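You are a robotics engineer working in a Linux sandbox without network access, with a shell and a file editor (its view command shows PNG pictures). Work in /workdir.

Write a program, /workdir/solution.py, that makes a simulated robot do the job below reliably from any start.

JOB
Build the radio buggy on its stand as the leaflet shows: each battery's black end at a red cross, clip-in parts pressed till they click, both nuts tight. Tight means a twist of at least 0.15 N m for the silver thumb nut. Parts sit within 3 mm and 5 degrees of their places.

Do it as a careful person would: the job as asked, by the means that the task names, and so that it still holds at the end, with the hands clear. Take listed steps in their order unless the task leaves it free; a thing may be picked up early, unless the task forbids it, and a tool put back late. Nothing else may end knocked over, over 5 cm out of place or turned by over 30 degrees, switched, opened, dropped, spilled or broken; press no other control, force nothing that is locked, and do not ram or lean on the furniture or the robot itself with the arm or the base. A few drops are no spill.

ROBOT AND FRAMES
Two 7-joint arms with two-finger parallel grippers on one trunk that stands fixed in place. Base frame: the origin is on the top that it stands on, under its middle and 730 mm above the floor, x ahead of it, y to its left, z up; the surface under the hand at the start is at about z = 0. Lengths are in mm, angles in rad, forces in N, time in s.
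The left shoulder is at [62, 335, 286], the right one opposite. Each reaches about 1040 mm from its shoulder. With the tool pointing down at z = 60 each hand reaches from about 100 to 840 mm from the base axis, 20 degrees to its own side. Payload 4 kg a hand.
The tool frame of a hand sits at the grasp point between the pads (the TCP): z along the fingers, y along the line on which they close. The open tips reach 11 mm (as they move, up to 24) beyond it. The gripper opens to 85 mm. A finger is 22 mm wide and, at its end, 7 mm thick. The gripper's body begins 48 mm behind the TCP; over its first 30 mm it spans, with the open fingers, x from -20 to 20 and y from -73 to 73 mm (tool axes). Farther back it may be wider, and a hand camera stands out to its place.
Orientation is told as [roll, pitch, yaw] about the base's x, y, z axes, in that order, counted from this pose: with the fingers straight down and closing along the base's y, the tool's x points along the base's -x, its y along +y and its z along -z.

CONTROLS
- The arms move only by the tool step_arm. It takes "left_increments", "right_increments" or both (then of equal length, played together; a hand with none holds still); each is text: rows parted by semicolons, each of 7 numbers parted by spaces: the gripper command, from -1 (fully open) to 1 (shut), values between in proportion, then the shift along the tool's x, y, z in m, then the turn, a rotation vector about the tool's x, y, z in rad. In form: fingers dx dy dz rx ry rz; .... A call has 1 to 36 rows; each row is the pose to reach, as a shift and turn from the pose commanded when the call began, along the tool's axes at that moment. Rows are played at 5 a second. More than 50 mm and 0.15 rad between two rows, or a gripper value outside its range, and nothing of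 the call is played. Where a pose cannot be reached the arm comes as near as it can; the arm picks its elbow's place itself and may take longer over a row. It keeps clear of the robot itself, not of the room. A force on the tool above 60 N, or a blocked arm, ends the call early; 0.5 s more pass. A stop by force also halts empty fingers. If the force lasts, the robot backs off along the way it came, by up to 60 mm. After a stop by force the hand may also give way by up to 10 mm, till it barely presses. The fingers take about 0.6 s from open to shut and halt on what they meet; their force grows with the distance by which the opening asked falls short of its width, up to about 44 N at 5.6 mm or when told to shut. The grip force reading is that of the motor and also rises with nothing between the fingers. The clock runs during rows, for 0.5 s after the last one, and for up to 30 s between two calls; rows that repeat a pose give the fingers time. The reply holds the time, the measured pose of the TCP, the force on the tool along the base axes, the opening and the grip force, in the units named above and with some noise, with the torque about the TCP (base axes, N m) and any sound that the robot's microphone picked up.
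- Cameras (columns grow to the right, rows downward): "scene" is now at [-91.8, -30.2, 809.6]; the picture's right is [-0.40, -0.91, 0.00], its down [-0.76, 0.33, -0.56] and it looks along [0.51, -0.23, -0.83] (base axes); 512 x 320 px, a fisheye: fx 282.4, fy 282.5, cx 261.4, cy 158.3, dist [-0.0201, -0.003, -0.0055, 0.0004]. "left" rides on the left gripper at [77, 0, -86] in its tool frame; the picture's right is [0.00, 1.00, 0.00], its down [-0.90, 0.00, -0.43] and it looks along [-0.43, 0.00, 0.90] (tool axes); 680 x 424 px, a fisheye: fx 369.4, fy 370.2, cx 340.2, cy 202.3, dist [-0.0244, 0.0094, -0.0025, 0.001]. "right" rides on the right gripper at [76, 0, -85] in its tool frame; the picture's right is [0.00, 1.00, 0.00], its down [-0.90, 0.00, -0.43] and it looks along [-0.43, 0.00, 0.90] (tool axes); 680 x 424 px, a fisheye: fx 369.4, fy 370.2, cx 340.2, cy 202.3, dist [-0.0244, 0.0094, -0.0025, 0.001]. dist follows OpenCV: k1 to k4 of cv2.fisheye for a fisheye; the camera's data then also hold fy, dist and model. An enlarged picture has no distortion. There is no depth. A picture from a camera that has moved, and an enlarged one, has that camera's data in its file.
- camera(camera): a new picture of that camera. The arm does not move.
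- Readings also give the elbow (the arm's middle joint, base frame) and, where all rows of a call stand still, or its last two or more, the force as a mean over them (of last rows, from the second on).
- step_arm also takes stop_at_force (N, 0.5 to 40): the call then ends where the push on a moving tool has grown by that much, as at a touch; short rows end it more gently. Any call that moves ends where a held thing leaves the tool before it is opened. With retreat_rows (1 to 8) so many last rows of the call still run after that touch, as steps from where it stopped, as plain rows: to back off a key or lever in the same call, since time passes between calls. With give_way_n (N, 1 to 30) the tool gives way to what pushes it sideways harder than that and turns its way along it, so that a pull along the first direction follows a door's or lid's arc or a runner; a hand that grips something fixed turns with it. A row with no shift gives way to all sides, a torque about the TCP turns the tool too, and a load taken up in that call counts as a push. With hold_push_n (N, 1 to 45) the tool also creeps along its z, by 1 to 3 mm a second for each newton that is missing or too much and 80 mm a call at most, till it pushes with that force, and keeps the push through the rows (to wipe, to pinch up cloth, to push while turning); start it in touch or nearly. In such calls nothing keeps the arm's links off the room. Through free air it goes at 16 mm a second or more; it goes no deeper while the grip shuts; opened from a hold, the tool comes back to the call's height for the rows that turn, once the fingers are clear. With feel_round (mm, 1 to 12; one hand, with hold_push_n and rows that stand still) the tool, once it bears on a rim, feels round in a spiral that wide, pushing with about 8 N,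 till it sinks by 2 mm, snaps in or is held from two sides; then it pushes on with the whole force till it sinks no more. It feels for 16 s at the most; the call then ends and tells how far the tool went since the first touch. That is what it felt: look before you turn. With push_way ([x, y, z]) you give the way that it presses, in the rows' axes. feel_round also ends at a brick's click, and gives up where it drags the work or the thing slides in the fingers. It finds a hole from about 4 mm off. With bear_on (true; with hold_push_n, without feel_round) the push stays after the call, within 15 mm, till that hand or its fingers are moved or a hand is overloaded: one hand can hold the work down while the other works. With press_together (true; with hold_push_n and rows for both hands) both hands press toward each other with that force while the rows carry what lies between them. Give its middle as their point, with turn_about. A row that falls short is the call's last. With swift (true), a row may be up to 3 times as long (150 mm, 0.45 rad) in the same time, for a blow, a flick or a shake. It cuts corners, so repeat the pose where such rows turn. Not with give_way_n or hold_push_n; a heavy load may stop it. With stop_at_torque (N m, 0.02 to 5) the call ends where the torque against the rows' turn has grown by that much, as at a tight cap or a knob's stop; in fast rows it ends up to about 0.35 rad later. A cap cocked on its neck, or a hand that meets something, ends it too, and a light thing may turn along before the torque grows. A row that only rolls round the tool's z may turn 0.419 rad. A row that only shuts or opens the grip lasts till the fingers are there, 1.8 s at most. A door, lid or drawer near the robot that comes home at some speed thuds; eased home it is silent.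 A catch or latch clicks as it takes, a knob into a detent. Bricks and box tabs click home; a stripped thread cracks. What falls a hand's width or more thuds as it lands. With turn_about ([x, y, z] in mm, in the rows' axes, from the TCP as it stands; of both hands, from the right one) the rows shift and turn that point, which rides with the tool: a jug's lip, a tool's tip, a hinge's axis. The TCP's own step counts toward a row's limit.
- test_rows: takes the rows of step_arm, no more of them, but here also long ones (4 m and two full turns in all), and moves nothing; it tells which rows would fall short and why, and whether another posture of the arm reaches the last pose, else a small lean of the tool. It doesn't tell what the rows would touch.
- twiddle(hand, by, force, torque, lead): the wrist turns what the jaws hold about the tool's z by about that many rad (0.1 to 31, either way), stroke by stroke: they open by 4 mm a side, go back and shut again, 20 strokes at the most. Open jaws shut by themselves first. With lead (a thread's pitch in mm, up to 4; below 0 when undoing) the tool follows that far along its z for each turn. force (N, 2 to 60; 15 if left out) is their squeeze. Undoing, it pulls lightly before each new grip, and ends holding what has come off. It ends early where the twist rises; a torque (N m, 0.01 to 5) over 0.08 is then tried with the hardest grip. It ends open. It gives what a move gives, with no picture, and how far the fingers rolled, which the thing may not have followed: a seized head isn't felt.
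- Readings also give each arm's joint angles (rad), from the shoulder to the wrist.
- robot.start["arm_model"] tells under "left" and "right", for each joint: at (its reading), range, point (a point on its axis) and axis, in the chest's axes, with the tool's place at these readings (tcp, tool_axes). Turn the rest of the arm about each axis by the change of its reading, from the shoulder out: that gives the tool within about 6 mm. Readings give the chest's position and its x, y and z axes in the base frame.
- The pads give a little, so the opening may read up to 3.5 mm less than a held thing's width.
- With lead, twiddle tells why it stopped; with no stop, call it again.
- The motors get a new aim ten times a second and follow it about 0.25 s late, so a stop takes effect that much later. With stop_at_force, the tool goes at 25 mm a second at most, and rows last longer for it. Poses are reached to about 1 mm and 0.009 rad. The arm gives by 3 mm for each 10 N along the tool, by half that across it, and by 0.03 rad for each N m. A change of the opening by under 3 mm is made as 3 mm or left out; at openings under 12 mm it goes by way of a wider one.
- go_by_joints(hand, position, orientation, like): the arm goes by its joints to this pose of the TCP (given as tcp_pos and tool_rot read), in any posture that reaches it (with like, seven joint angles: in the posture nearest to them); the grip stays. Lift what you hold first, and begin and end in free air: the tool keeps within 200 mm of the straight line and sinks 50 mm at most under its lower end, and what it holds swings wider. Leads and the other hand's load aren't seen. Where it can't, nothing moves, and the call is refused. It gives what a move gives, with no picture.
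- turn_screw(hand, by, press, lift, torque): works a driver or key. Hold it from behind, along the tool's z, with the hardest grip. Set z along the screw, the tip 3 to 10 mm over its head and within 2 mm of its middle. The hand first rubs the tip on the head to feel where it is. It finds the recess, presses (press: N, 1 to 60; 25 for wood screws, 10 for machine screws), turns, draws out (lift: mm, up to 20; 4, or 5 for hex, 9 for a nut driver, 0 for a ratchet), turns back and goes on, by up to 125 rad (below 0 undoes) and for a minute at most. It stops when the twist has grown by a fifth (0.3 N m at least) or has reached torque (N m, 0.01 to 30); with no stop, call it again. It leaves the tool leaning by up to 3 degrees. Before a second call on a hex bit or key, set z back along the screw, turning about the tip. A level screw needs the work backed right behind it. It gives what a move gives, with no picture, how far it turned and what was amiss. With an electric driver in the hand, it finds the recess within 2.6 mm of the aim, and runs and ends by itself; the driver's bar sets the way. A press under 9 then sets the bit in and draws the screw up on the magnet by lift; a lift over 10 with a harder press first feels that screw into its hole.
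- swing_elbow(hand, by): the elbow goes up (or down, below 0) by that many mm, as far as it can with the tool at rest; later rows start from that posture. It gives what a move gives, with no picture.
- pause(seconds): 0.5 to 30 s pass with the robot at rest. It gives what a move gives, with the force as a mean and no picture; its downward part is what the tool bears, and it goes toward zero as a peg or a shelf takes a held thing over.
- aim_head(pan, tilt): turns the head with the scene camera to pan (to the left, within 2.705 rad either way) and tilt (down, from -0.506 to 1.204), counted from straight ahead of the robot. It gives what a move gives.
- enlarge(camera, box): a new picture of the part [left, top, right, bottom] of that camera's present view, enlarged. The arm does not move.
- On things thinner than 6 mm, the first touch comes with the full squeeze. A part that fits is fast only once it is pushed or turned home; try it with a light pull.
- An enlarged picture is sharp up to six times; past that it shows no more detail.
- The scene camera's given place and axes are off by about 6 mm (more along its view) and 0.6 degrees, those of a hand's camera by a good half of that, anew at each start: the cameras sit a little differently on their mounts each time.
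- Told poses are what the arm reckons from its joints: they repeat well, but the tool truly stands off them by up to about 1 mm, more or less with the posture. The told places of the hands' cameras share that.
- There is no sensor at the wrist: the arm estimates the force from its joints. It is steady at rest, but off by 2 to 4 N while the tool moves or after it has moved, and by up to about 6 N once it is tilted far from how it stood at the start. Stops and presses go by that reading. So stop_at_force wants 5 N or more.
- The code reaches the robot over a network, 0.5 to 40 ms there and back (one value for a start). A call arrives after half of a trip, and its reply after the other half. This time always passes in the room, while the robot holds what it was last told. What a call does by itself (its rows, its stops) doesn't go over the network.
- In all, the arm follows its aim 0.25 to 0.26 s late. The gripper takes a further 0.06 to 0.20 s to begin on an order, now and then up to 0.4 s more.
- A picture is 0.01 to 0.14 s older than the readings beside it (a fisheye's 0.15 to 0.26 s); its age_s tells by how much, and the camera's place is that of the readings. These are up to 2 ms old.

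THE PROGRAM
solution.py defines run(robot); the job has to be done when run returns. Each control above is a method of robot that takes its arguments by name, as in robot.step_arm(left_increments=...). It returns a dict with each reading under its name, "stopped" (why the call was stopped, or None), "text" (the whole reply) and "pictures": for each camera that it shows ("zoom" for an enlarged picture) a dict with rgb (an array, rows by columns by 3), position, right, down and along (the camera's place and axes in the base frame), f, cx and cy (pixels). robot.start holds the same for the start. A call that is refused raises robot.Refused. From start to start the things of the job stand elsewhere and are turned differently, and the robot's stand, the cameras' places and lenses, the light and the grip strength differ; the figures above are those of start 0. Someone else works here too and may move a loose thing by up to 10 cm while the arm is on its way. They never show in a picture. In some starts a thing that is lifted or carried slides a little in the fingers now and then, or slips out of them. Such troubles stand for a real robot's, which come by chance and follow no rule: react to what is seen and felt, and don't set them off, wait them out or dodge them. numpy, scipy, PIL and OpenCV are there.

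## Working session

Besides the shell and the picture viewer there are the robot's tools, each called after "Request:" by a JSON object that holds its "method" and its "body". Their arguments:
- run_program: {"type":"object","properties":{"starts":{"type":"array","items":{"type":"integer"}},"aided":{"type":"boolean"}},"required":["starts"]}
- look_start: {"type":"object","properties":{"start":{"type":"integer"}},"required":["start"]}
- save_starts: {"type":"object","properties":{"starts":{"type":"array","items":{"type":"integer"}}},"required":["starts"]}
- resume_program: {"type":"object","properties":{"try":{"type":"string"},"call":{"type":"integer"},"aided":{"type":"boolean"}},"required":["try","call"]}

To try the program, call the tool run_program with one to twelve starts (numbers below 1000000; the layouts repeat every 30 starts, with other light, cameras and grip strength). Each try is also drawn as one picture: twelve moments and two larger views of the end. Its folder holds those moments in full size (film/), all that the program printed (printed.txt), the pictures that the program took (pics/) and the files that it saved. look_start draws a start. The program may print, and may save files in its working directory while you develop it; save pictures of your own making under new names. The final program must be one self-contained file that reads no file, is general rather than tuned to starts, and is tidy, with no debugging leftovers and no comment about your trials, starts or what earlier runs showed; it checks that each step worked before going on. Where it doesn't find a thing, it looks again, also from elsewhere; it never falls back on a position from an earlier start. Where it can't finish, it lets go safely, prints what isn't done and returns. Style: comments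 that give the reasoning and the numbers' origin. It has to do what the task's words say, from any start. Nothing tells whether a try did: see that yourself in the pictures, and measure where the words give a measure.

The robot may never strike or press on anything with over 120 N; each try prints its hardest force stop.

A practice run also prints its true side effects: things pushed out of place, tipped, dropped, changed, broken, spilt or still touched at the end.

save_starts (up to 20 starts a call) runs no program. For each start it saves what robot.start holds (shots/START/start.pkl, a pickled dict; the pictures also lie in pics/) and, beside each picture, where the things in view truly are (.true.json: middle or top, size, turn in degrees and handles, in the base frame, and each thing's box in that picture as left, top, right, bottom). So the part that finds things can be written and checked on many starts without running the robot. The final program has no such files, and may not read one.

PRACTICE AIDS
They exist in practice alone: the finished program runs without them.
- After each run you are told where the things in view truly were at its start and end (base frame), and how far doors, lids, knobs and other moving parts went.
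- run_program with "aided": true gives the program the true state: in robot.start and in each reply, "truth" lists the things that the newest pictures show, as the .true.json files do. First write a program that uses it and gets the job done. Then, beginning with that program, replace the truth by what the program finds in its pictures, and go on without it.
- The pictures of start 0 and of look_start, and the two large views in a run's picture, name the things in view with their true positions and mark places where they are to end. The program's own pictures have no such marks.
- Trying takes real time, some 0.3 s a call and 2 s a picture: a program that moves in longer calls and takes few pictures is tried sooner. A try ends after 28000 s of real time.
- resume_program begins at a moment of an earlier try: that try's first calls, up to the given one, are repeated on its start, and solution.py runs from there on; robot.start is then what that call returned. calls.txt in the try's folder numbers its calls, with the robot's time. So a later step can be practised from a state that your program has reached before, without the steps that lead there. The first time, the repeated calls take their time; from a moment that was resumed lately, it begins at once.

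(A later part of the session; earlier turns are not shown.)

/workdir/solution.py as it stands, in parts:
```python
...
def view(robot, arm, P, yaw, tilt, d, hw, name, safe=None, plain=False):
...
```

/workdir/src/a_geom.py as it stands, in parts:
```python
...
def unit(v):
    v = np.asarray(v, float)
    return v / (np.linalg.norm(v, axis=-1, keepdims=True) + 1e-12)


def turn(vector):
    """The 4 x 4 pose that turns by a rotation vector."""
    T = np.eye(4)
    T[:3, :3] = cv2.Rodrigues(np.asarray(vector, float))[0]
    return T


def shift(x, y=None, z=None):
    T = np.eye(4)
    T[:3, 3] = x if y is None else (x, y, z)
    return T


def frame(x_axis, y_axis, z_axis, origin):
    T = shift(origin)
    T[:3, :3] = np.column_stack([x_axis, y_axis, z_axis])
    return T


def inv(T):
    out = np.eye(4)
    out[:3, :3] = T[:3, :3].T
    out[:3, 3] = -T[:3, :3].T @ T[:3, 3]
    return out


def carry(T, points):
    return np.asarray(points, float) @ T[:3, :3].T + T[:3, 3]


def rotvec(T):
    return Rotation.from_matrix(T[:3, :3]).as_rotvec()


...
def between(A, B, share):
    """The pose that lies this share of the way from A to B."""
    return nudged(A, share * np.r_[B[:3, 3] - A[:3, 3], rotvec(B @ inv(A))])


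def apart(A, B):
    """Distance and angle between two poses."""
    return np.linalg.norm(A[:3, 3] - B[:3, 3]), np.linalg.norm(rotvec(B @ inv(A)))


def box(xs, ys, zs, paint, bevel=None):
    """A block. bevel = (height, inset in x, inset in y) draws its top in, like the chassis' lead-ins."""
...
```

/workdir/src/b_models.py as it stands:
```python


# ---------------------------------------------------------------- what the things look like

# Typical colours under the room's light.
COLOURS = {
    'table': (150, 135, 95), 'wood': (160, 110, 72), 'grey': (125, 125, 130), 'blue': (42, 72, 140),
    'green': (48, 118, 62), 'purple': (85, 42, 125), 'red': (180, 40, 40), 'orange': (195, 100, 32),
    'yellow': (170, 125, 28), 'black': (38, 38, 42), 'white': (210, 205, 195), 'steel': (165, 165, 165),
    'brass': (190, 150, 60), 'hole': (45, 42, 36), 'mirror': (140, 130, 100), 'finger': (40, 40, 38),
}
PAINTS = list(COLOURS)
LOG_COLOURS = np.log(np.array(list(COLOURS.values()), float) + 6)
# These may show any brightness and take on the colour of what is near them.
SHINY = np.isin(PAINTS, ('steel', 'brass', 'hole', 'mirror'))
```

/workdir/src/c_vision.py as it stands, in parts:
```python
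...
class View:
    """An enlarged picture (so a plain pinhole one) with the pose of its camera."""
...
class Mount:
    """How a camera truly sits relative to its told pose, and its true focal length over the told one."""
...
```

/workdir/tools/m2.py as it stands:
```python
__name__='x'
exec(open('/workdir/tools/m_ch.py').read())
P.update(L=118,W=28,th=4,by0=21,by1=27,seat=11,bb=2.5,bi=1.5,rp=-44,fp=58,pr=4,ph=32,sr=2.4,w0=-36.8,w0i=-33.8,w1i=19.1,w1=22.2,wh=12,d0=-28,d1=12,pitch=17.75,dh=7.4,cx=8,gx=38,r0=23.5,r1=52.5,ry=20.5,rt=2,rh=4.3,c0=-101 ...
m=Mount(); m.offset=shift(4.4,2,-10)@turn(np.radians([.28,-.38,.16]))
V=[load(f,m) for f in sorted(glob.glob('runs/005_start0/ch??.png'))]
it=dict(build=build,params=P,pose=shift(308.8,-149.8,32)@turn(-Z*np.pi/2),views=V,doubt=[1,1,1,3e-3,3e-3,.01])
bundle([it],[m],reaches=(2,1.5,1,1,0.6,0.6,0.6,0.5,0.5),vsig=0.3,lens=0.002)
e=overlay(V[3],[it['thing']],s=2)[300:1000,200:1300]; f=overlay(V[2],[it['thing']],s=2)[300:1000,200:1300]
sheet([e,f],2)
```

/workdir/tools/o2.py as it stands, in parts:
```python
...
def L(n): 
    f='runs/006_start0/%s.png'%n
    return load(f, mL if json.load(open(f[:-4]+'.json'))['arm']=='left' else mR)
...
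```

View /workdir/view/a.png

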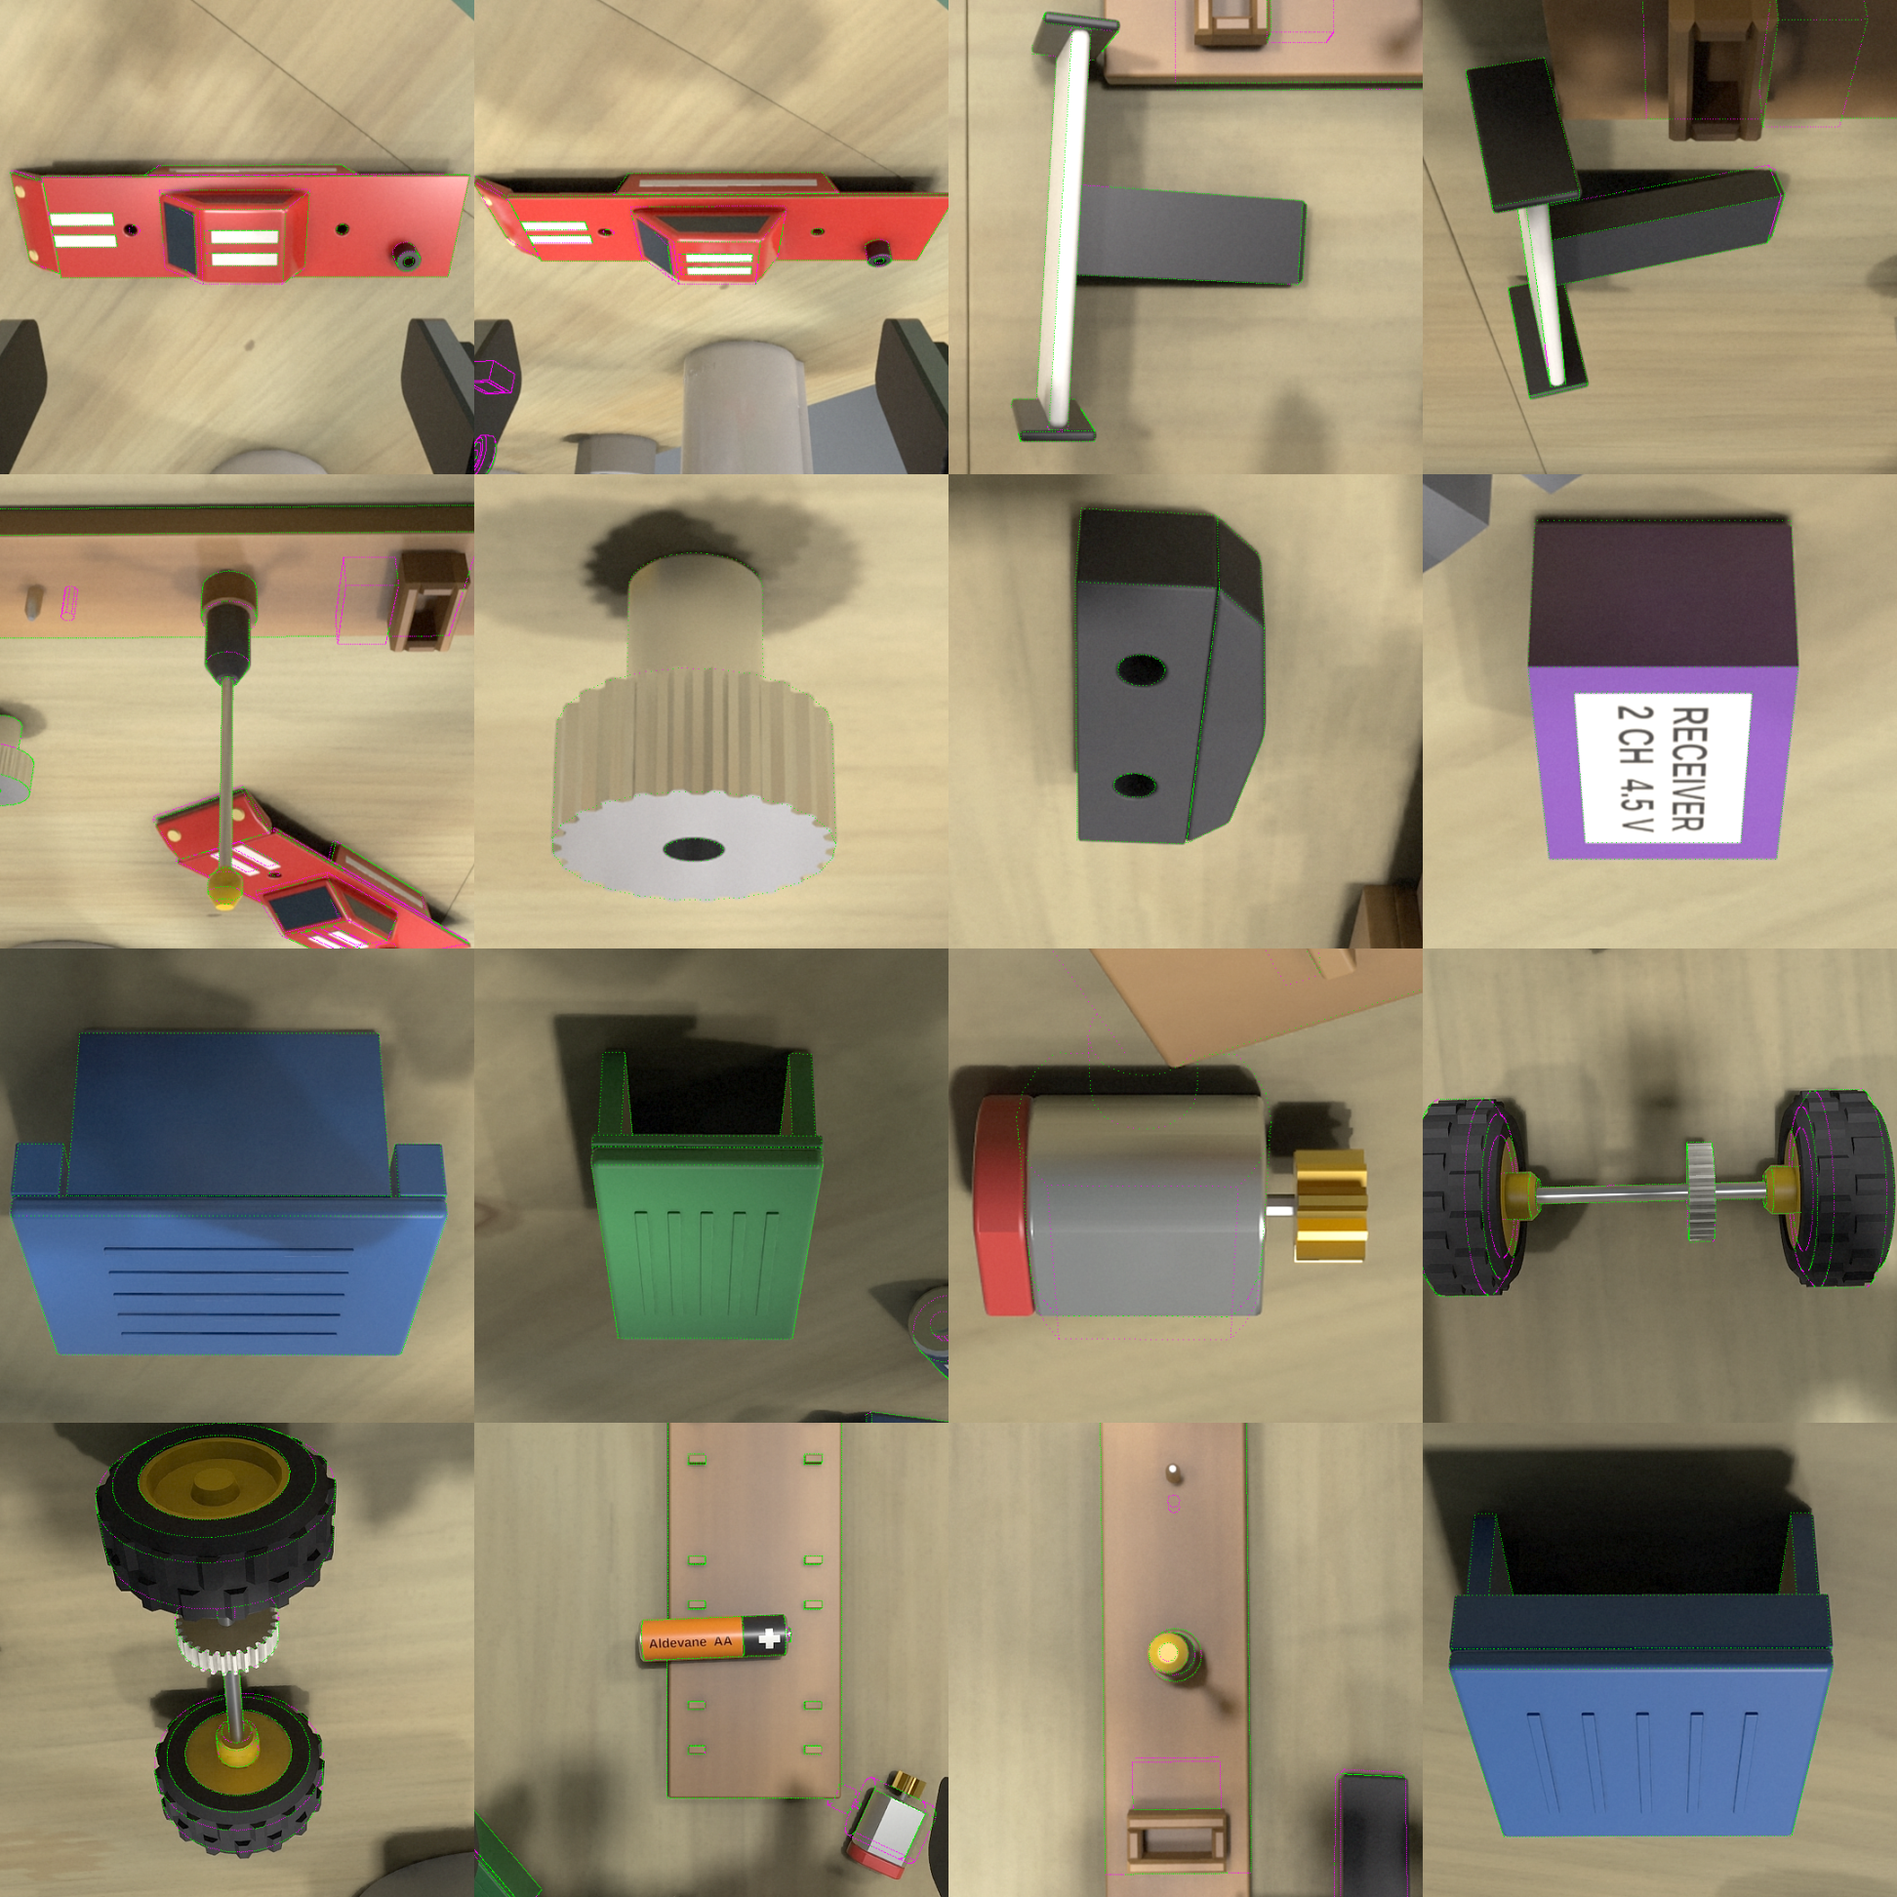

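```bash
cd /workdir
cat > src/d_arm.py <<'E'


# ---------------------------------------------------------------- the arms

TOOL_DOWN = np.diag([-1.0, 1.0, -1.0, 1.0])     # the tool's pose at roll = pitch = yaw = 0
FULL_GAP = 85.0


class Chain:
    """Kinematics of one arm, from robot.start['arm_model']."""

    def __init__(self, start, name):
        model = start['arm_model'][name]
        chest = frame(*start['chest axes'], start['chest position'])
        self.at = np.array(model['at'])
        self.limit = np.array(model['range'])
        self.points = carry(chest, model['point'])
        self.axes = unit(np.array(model['axis']) @ chest[:3, :3].T)
        self.tool = chest @ frame(*model['tool_axes'], model['tcp'])
        # With all joints at zero the arm stands upright, its axes along z and y in turn.
        self.upright_tool, points, axes = (a[0] for a in self.forward(np.zeros(7)))
        self.signs = np.sign(axes.sum(1))
        self.shoulder = np.r_[points[0, :2], points[1, 2]]
        self.upper, self.fore = points[3, 2] - points[1, 2], points[5, 2] - points[3, 2]
        self.wrist_to_tcp = self.upright_tool[2, 3] - points[5, 2]

    def forward(self, joints):
        """For each row of joint angles: the tool's pose, and a point on each joint's axis, and that axis."""
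        joints = np.atleast_2d(joints)
        n = len(joints)
        turns = Rotation.from_rotvec(((joints - self.at)[..., None] * self.axes).reshape(-1, 3))
        turns = turns.as_matrix().reshape(n, 7, 3, 3)
        T = np.tile(np.eye(4), (n, 1, 1))
        points, axes = np.empty((n, 7, 3)), np.empty((n, 7, 3))
        for i in range(7):
            R = T[:, :3, :3].copy()
            points[:, i], axes[:, i] = R @ self.points[i] + T[:, :3, 3], R @ self.axes[i]
            T[:, :3, :3] = R @ turns[:, i]
            T[:, :3, 3] = points[:, i] - T[:, :3, :3] @ self.points[i]
        return T @ self.tool, points, axes

    def posture(self, pose, swivel=0.0):
        """Joint angles for a pose with the elbow up, or swivelled from there; None if a joint is near its end."""
        line = pose[:3, 3] - self.wrist_to_tcp * pose[:3, 2] - self.shoulder
        span = np.linalg.norm(line)
        bend = (span ** 2 - self.upper ** 2 - self.fore ** 2) / (2 * self.upper * self.fore)
        if abs(bend) > 0.93:
            return None
        bend = np.arccos(bend)
        lift = np.arctan2(self.fore * np.sin(bend), self.upper + self.fore * np.cos(bend))
        bearing = np.arctan2(line[1], line[0])
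        upper = turn(Z * bearing) @ turn(Y * np.arccos(line[2] / span)) @ turn(Z * swivel) @ turn(-Y * lift)
        first = zyz(upper)
        if abs(wrapped(first[0] - bearing)) > np.pi / 2:
            first = wrapped(np.array([first[0] + np.pi, -first[1], first[2] + np.pi]))
        last = zyz((upper @ turn(Y * bend))[:3, :3].T @ pose[:3, :3] @ self.upright_tool[:3, :3].T)
        joints = np.r_[first, bend, last] * self.signs
        if abs(last[0]) > 2.2:
            joints[4:] = wrapped(np.array([joints[4] + np.pi, -joints[5], joints[6] + np.pi]))
        # The margins leave room for small corrections; a straight wrist would make those slow and wide.
        spare = np.minimum(joints - self.limit[:, 0], self.limit[:, 1] - joints)
        if (spare < (0.15, 0.1, 0.15, 0.06, 0.15, 0.08, 0.15)).any() or abs(joints[5]) < 0.15:
            return None
        return joints


def zyz(R):
    middle = np.arccos(np.clip(R[2, 2], -1, 1))
    return np.array([np.arctan2(R[1, 2], R[0, 2]), middle, np.arctan2(R[2, 1], -R[2, 0])])


def wrapped(angle):
    return (angle + np.pi) % (2 * np.pi) - np.pi


class Session:
    """The robot with its latest readings."""

    def __init__(self, robot):
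        self.robot, self.reading = robot, robot.start

    def call(self, control, **arguments):
        self.reading = getattr(self.robot, control)(**arguments)
        return self.reading

    def enlarge(self, camera, box_, mount=None):
        reply = self.robot.enlarge(camera=camera, box=[int(round(v)) for v in box_])
        return View(reply['pictures']['zoom'], mount)


class Hand:
    """One arm with its gripper and camera."""

    def __init__(self, session, name):
        self.session, self.name = session, name
        self.chain = Chain(session.robot.start, name)
        self.mount = Mount()
        self.lens = session.robot.start['pictures'][name]
        self.told_camera = inv(self.pose) @ View(self.lens).told
        self.asked_gap = FULL_GAP

    def read(self, key):
        return np.array(self.session.reading[f'{self.name}_{key}'], float)

    @property
    def pose(self):
        T = np.eye(4)
        T[:3, :3] = Rotation.from_euler('xyz', self.read('tool_rot')).as_matrix()
        return shift(self.read('tcp_pos')) @ T @ TOOL_DOWN

    @property
    def joints(self):
        return self.read('joint angles')

    @property
    def gap(self):
        return float(self.read('finger_gap'))

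    @property
    def camera(self):
        """The camera's pose in the tool's frame."""
        return self.told_camera @ self.mount.offset

    def play(self, poses, **options):
        """Plays poses as rows. They count from the measured pose, which also takes out the arm's standing error."""
        back, grip = inv(self.pose), 1 - 2 * self.asked_gap / FULL_GAP
        steps = [back @ pose for pose in poses]
        rows = ';'.join(' '.join(f'{v:.6f}' for v in (grip, *step[:3, 3] / 1000, *rotvec(step))) for step in steps)
        return self.session.call('step_arm', **{f'{self.name}_increments': rows}, **options)

    def slide(self, goal, speed=150, **options):
        """Goes straight to the goal at this speed in mm/s; rows last 0.2 s."""
        start = self.pose
        distance, angle = apart(start, goal)
        count = int(np.clip(np.ceil(max(distance / (0.2 * speed), angle / 0.1)), 1, 35))
        return self.play([between(start, goal, k / count) for k in range(1, count + 1)] + [goal], **options)

    def set_gap(self, gap):
        self.asked_gap = float(np.clip(gap, 0, FULL_GAP))
        return self.play([self.pose] * 2)

    def go(self, joints):
        pose = self.chain.forward(joints)[0][0]
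        orientation = Rotation.from_matrix((pose @ TOOL_DOWN)[:3, :3]).as_euler('xyz')
        return self.session.call('go_by_joints', hand=self.name, position=pose[:3, 3].tolist(),
                                 orientation=orientation.tolist(), like=joints.tolist())

    def look(self, point, radius):
        """An enlarged picture of a ball round the point."""
        x, y, z = carry(inv(self.pose @ self.camera), point)
        off = np.arctan2(np.hypot(x, y), z)
        # A fisheye's pixels count angles; its small distortion does not matter for choosing a box.
        centre = np.array([self.lens['cx'], self.lens['cy']]) + self.lens['f'] * off * unit([x, y])
        half = max(57, self.lens['f'] * np.arctan(radius / np.linalg.norm([x, y, z])))   # 57 is six times
        size = np.array(self.lens['rgb'].shape[1::-1])
        centre = np.clip(centre, 30, size - 30)
        return self.session.enlarge(self.name, [*np.maximum(centre - half, 0), *np.minimum(centre + half, size)], self.mount)

    def pose_to_see(self, point, bearing, tilt, distance):
        """The tool's pose that aims the camera at the point, tilted from straight down towards the bearing."""
        along = np.array([np.sin(tilt) * np.cos(bearing), np.sin(tilt) * np.sin(bearing), -np.cos(tilt)])
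        right = np.array([-np.sin(bearing), np.cos(bearing), 0])
        return frame(right, np.cross(along, right), along, point - distance * along) @ inv(self.camera)
E
cat > tools/dev.py <<'E'


import json
np.set_printoptions(suppress=True, precision=2, linewidth=200)
def keep(name, view, hand=None, **extra):
    cv2.imwrite(name + '.png', view.rgb[..., ::-1])
    T = view.told
    d = dict(position=T[:3, 3].tolist(), right=T[:3, 0].tolist(), down=T[:3, 1].tolist(), along=T[:3, 2].tolist(), f=view.told_f,
             cx=view.centre[0] + 0.5, cy=view.centre[1] + 0.5, mount=view.mount.offset.tolist(), **extra)
    if hand is not None: d.update(arm=hand.name, tool=hand.pose.tolist(), gap=hand.gap)
    json.dump(d, open(name + '.json', 'w'))
def odd(r):
    known = ('time_s', 'left_', 'right_', 'chest', 'head pan', 'left joints allow', 'right joints allow')
    return ' | '.join(l for l in r['text'].split('\n') if not l.startswith(known))
E
cat src/a_geom.py src/b_models.py src/c_vision.py src/d_arm.py tools/dev.py > solution.py; cat >> solution.py <<'E'
def run(robot):
    S = Session(robot); L, R = Hand(S, 'left'), Hand(S, 'right')
    def go(h, T):
        q = h.chain.posture(T)
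        if q is None: print('no posture', T[:3, 3]); return False
        t0 = S.reading['time_s']; q0 = h.joints
        try: r = h.go(q)
        except robot.Refused as e: print('refused', e); return False
        print(h.name, 'dt %.1f' % (r['time_s'] - t0), 'dq', q - q0, 'err', h.joints - q, np.round(apart(h.pose, T), 3), odd(r))
        h.slide(T); a = apart(h.pose, T); h.slide(T); print('   ', np.round(a, 4), np.round(apart(h.pose, T), 4))
        return True
    def dn(x, y, z, yaw): return shift(x, y, z) @ turn(Z * yaw) @ TOOL_DOWN
    go(R, dn(400, -400, 260, -1.5))
    go(L, dn(350, 80, 280, 1.5))
    k = 0
    for yaw, tilt in ((1.57, 0.3), (2.3, 0.7), (3.14, 0.45), (4.0, 0.6), (4.71, 0.3), (5.3, 0.6)):
        for y in (-90, -210):
            P = np.array([310, y, 40.]); T = L.pose_to_see(P, yaw, tilt, 230)
            if T[0, 3] - 310 * T[0, 2] > 520: print('skip'); continue
            if go(L, T): keep('cl%02d' % k, L.look(P, 75), L); k += 1
    go(L, dn(330, 0, 200, 1.57))
    for yaw, tag in ((1.57, 'x'), (3.14, 'y')):
        go(L, dn(330, 0, 200, yaw))
        P = np.array([330, 0, 260.])
        go(R, R.pose_to_see(P, 1.2, 1.25, 330))
        for gap in ((85, 50, 20, 0) if tag == 'x' else (85,)):
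            L.set_gap(gap); print(gap, L.gap, L.read('gripper_force'), S.reading['time_s'])
            keep('h%s%d' % (tag, gap), R.look(P, 110), R, other=L.pose.tolist())
    go(R, dn(400, -400, 260, -1.5))
    for gap in (85, 60, 40, 20, 10, 0):
        L.set_gap(gap); print(gap, L.gap)
        keep('own%d' % gap, L.look(L.pose[:3, 3], 60), L)
    # touch the table with several openings
    go(L, dn(330, 120, 120, 3.14))
    for gap in (85, 60, 40, 20, 0):
        L.set_gap(gap); L.slide(dn(310, 120, 35, 3.14))
        r = L.slide(dn(310, 120, 5, 3.14), speed=8, stop_at_force=6)
        print(gap, L.gap, L.pose[:3, 3], L.read('ft_force'), odd(r))
        r = S.call('pause', seconds=0.5); print('    ', L.pose[:3, 3], L.read('ft_force'), odd(r))
        L.slide(dn(310, 120, 35, 3.14))
    L.set_gap(85); L.slide(dn(310, 120, 150, 3.14))
    P = np.array([0, 0, 100.]); go(L, L.pose_to_see(P, 3.5, 1.1, 380)); keep('pole', L.look(P, 170), L)
E
```

```text
(no output)
```

Request:
{"method": "run_program", "body": {"starts": [0]}}

```text
start 0: the program ran to its end; ended at 159 s after 116 calls; force stops 0; side effects: none; picture: runs/007_start0/film.png
truly, at the start (base frame, mm): geared rear axle middle [190.0, 74.0, 24.0], turned -95.0 degrees; plain front axle middle [224.0, 175.0, 24.0], turned -74.0 degrees; buggy body middle [208.0, -493.0, 16.0], turned 37.0 degrees; toy motor middle [392.0, 183.0, 8.0], turned -114.0 degrees; gearbox cover middle [401.0, 287.0, 14.0], turned 111.0 degrees; axle clamp middle [540.0, 205.0, 11.0], turned -139.0 degrees; orange battery middle [449.0, 225.0, 7.0], turned -21.0 degrees; orange battery middle [454.0, 120.0, 17.0], turned -178.0 degrees; orange battery middle [368.0, 13.0, 7.0], turned -48.0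 degrees; radio receiver middle [221.0, -185.0, 9.0], turned 48.0 degrees; buggy bumper middle [382.0, -263.0, 7.0], turned 176.0 degrees; silver thumb nut middle [364.0, -358.0, 14.0], turned 43.0 degrees; silver thumb nut middle [545.0, -434.0, 14.0], turned -92.0 degrees; buggy aerial middle [450.0, -445.0, 58.0], turned -90.0 degrees; buggy wing middle [509.0, -514.0, 12.0], turned 87.0 degrees; buggy leaflet middle [604.0, -147.0, 133.0], turned -88.0 degrees
truly, at the end (base frame, mm): geared rear axle middle [190.0, 74.0, 24.0], turned -95.0 degrees; plain front axle middle [224.0, 175.0, 24.0], turned -74.0 degrees; buggy body middle [208.0, -493.0, 16.0], turned 37.0 degrees; toy motor middle [392.0, 183.0, 8.0], turned -114.0 degrees; gearbox cover middle [401.0, 287.0, 14.0], turned 111.0 degrees; axle clamp middle [540.0, 205.0, 11.0], turned -139.0 degrees; orange battery middle [449.0, 225.0, 7.0], turned -21.0 degrees; orange battery middle [454.0, 120.0, 17.0], turned -178.0 degrees; orange battery middle [368.0, 13.0, 7.0], turned -48.0 degrees; radio receiver middle [221.0, -185.0, 9.0], turned 48.0 degrees; buggy bumper middle [382.0, -263.0, 7.0], turned 176.0 degrees; silver thumb nut middle [364.0, -358.0, 14.0], turned 43.0 degrees; silver thumb nut middle [545.0, -434.0, 14.0], turned -92.0 degrees; buggy aerial middle [450.0, -445.0, 58.0], turned -90.0 degrees; buggy wing middle [509.0, -514.0, 12.0], turned 87.0 degrees; buggy chassis middle [310.0, -150.0, 54.0], turned -90.0 degrees
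0.05  0.79 -0.02 -0.42  3.41] err [ 0.   -0.    0.01 -0.   -0.01  0.    0.01] [0.97 0.  ] 
    [0.79 0.  ] [1.07 0.  ]
left dt 0.8 dq [-0.   -0.   -0.01  0.    0.01 -0.   -0.01] err [ 0.   -0.    0.01 -0.   -0.01  0.    0.01] [1.25 0.  ] 
    [0.87 0.  ] [1.1 0. ]
right dt 9.7 dq [-0.28 -0.55  0.01  0.43 -0.8   0.31 -3.11] err [-0.01 -0.   -0.01 -0.    0.    0.    0.  ] [1.47 0.01] 
    [0.61 0.01] [0.6  0.01]
85 85.2 0.0 78.3
50 50.4 0.1 79.7
20 20.4 0.1 80.9
0 0.0 32.2 82.1
left dt 5.3 dq [-0.01  0.   -0.01 -0.01  0.    0.01 -1.57] err [ 0.02 -0.    0.02  0.   -0.01 -0.    0.01] [1.4 0. ] 
    [0.73 0.01] [0.46 0.01]
right dt 0.8 dq [ 0.01  0.01  0.01  0.   -0.   -0.    0.  ] err [-0.01 -0.01 -0.01 -0.   -0.    0.   -0.  ] [1.34 0.01] 
    [0.51 0.01] [0.55 0.01]
85 85.2 0.0 93.4
right dt 9.7 dq [ 0.31  0.56  0.01 -0.43  0.8  -0.31  3.1 ] err [-0.04 -0.   -0.04  0.    0.01 -0.   -0.  ] [1.54 0.01] 
    [0.42 0.01] [0.79 0.  ]
85 85.2
60 60.0
40 40.0
20 20.0
10 10.0
0 0.0
left dt 1.8 dq [-0.24 -0.02 -0.02  0.38  0.01 -0.36  0.22] err [-0. -0. -0. -0.  0.  0.  0.] [1.24 0.  ] 
    [0.55 0.  ] [0.62 0.  ]
85 84.8 [310.6 119.7  11.1] [0.7 0.2 2.6] stopped in row 18 (left hand): the force on the tool changed by as much as was asked; the commanded pose now lies on the row's line, as far along as the tool got
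     [310.5 119.7  11.1] [0.8 0.1 2.4] 
60 60.0 [310.  119.7  18.9] [0.3 0.9 2. ] stopped in row 12 (left hand): the force on the tool changed by as much as was asked; the commanded pose now lies on the row's line, as far along as the tool got
     [310.  119.7  18.9] [0.2 0.9 1.8] 
40 40.0 [309.9 119.6  22.6] [0.  0.3 1.4] stopped in row 10 (left hand): the force on the tool changed by as much as was asked; the commanded pose now lies on the row's line, as far along as the tool got
     [309.9 119.6  22.6] [-0.1  0.6  1.2] 
20 20.0 [309.7 120.3  24.2] [-0.6  1.3  0.1] stopped in row 11 (left hand): the force on the tool changed by as much as was asked; the commanded pose now lies on the row's line, as far along as the tool got
     [309.8 120.2  24.2] [-0.5  1.1 -0.2] 
0 0.0 [309.7 119.6  23.9] [-0.5  0.6  1. ] stopped in row 9 (left hand): the force on the tool changed by as much as was asked; the commanded pose now lies on the row's line, as far along as the tool got
     [309.8 119.5  23.9] [-0.5  0.6  0.7] 
left dt 2.6 dq [-0.19  0.04 -0.01 -0.21 -0.49  0.66  0.03] err [-0.02  0.   -0.02 -0.    0.   -0.   -0.01] [1.15 0.  ] 
    [0.1  0.01] [0.2 0. ]
```

```bash
cd /workdir && ls -la . src tools runs && wc -l src/*.py tools/*.py
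```

```text
.:
total 68
drwxr-xr-x  9 agent agent  4096 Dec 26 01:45 .
drwxr-xr-x 22 root  root   4096 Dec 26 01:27 ..
drwxr-xr-x  2 agent agent  4096 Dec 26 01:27 pics
drwxr-xr-x  8 agent agent  4096 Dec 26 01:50 runs
drwxr-xr-x 12 agent agent  4096 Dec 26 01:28 shots
-rw-r--r--  1 agent agent 28454 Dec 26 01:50 solution.py
drwxr-xr-x  2 agent agent  4096 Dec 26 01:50 src
drwxr-xr-x  3 agent agent  4096 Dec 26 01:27 start0
drwxr-xr-x  2 agent agent  4096 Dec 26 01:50 tools
drwxr-xr-x  2 agent agent  4096 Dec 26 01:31 view

runs:
total 32
drwxr-xr-x 8 agent agent 4096 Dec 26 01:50 .
drwxr-xr-x 9 agent agent 4096 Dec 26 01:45 ..
drwxr-xr-x 3 agent agent 4096 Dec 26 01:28 002_start1
drwxr-xr-x 4 agent agent 4096 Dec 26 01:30 003_start0
drwxr-xr-x 4 agent agent 4096 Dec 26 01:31 004_start0
drwxr-xr-x 4 agent agent 4096 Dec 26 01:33 005_start0
drwxr-xr-x 4 agent agent 4096 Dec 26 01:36 006_start0
drwxr-xr-x 4 agent agent 4096 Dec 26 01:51 007_start0

src:
total 40
drwxr-xr-x 2 agent agent  4096 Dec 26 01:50 .
drwxr-xr-x 9 agent agent  4096 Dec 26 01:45 ..
-rw-r--r-- 1 agent agent  6568 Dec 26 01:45 a_geom.py
-rw-r--r-- 1 agent agent   789 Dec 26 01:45 b_models.py
-rw-r--r-- 1 agent agent 10425 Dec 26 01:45 c_vision.py
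-rw-r--r-- 1 agent agent  7594 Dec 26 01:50 d_arm.py

tools:
total 60
drwxr-xr-x 2 agent agent 4096 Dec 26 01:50 .
drwxr-xr-x 9 agent agent 4096 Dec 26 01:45 ..
-rw-r--r-- 1 agent agent 1987 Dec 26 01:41 ba.py
-rw-r--r-- 1 agent agent 5851 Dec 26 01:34 base.py
-rw-r--r-- 1 agent agent  758 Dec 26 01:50 dev.py
-rw-r--r-- 1 agent agent  861 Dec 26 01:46 m2.py
-rw-r--r-- 1 agent agent 3221 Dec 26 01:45 m_ch.py
-rw-r--r-- 1 agent agent 6802 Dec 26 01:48 m_parts.py
-rw-r--r-- 1 agent agent 4462 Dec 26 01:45 meas.py
-rw-r--r-- 1 agent agent  617 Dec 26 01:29 mont.py
-rw-r--r-- 1 agent agent 1907 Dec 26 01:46 o2.py
-rw-r--r-- 1 agent agent 1269 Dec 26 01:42 ortho.py
  172 src/a_geom.py
   15 src/b_models.py
  204 src/c_vision.py
  163 src/d_arm.py
   41 tools/ba.py
  112 tools/base.py
   14 tools/dev.py
    9 tools/m2.py
   39 tools/m_ch.py
   89 tools/m_parts.py
   69 tools/meas.py
   14 tools/mont.py
   27 tools/o2.py
   19 tools/ortho.py
  987 total
```

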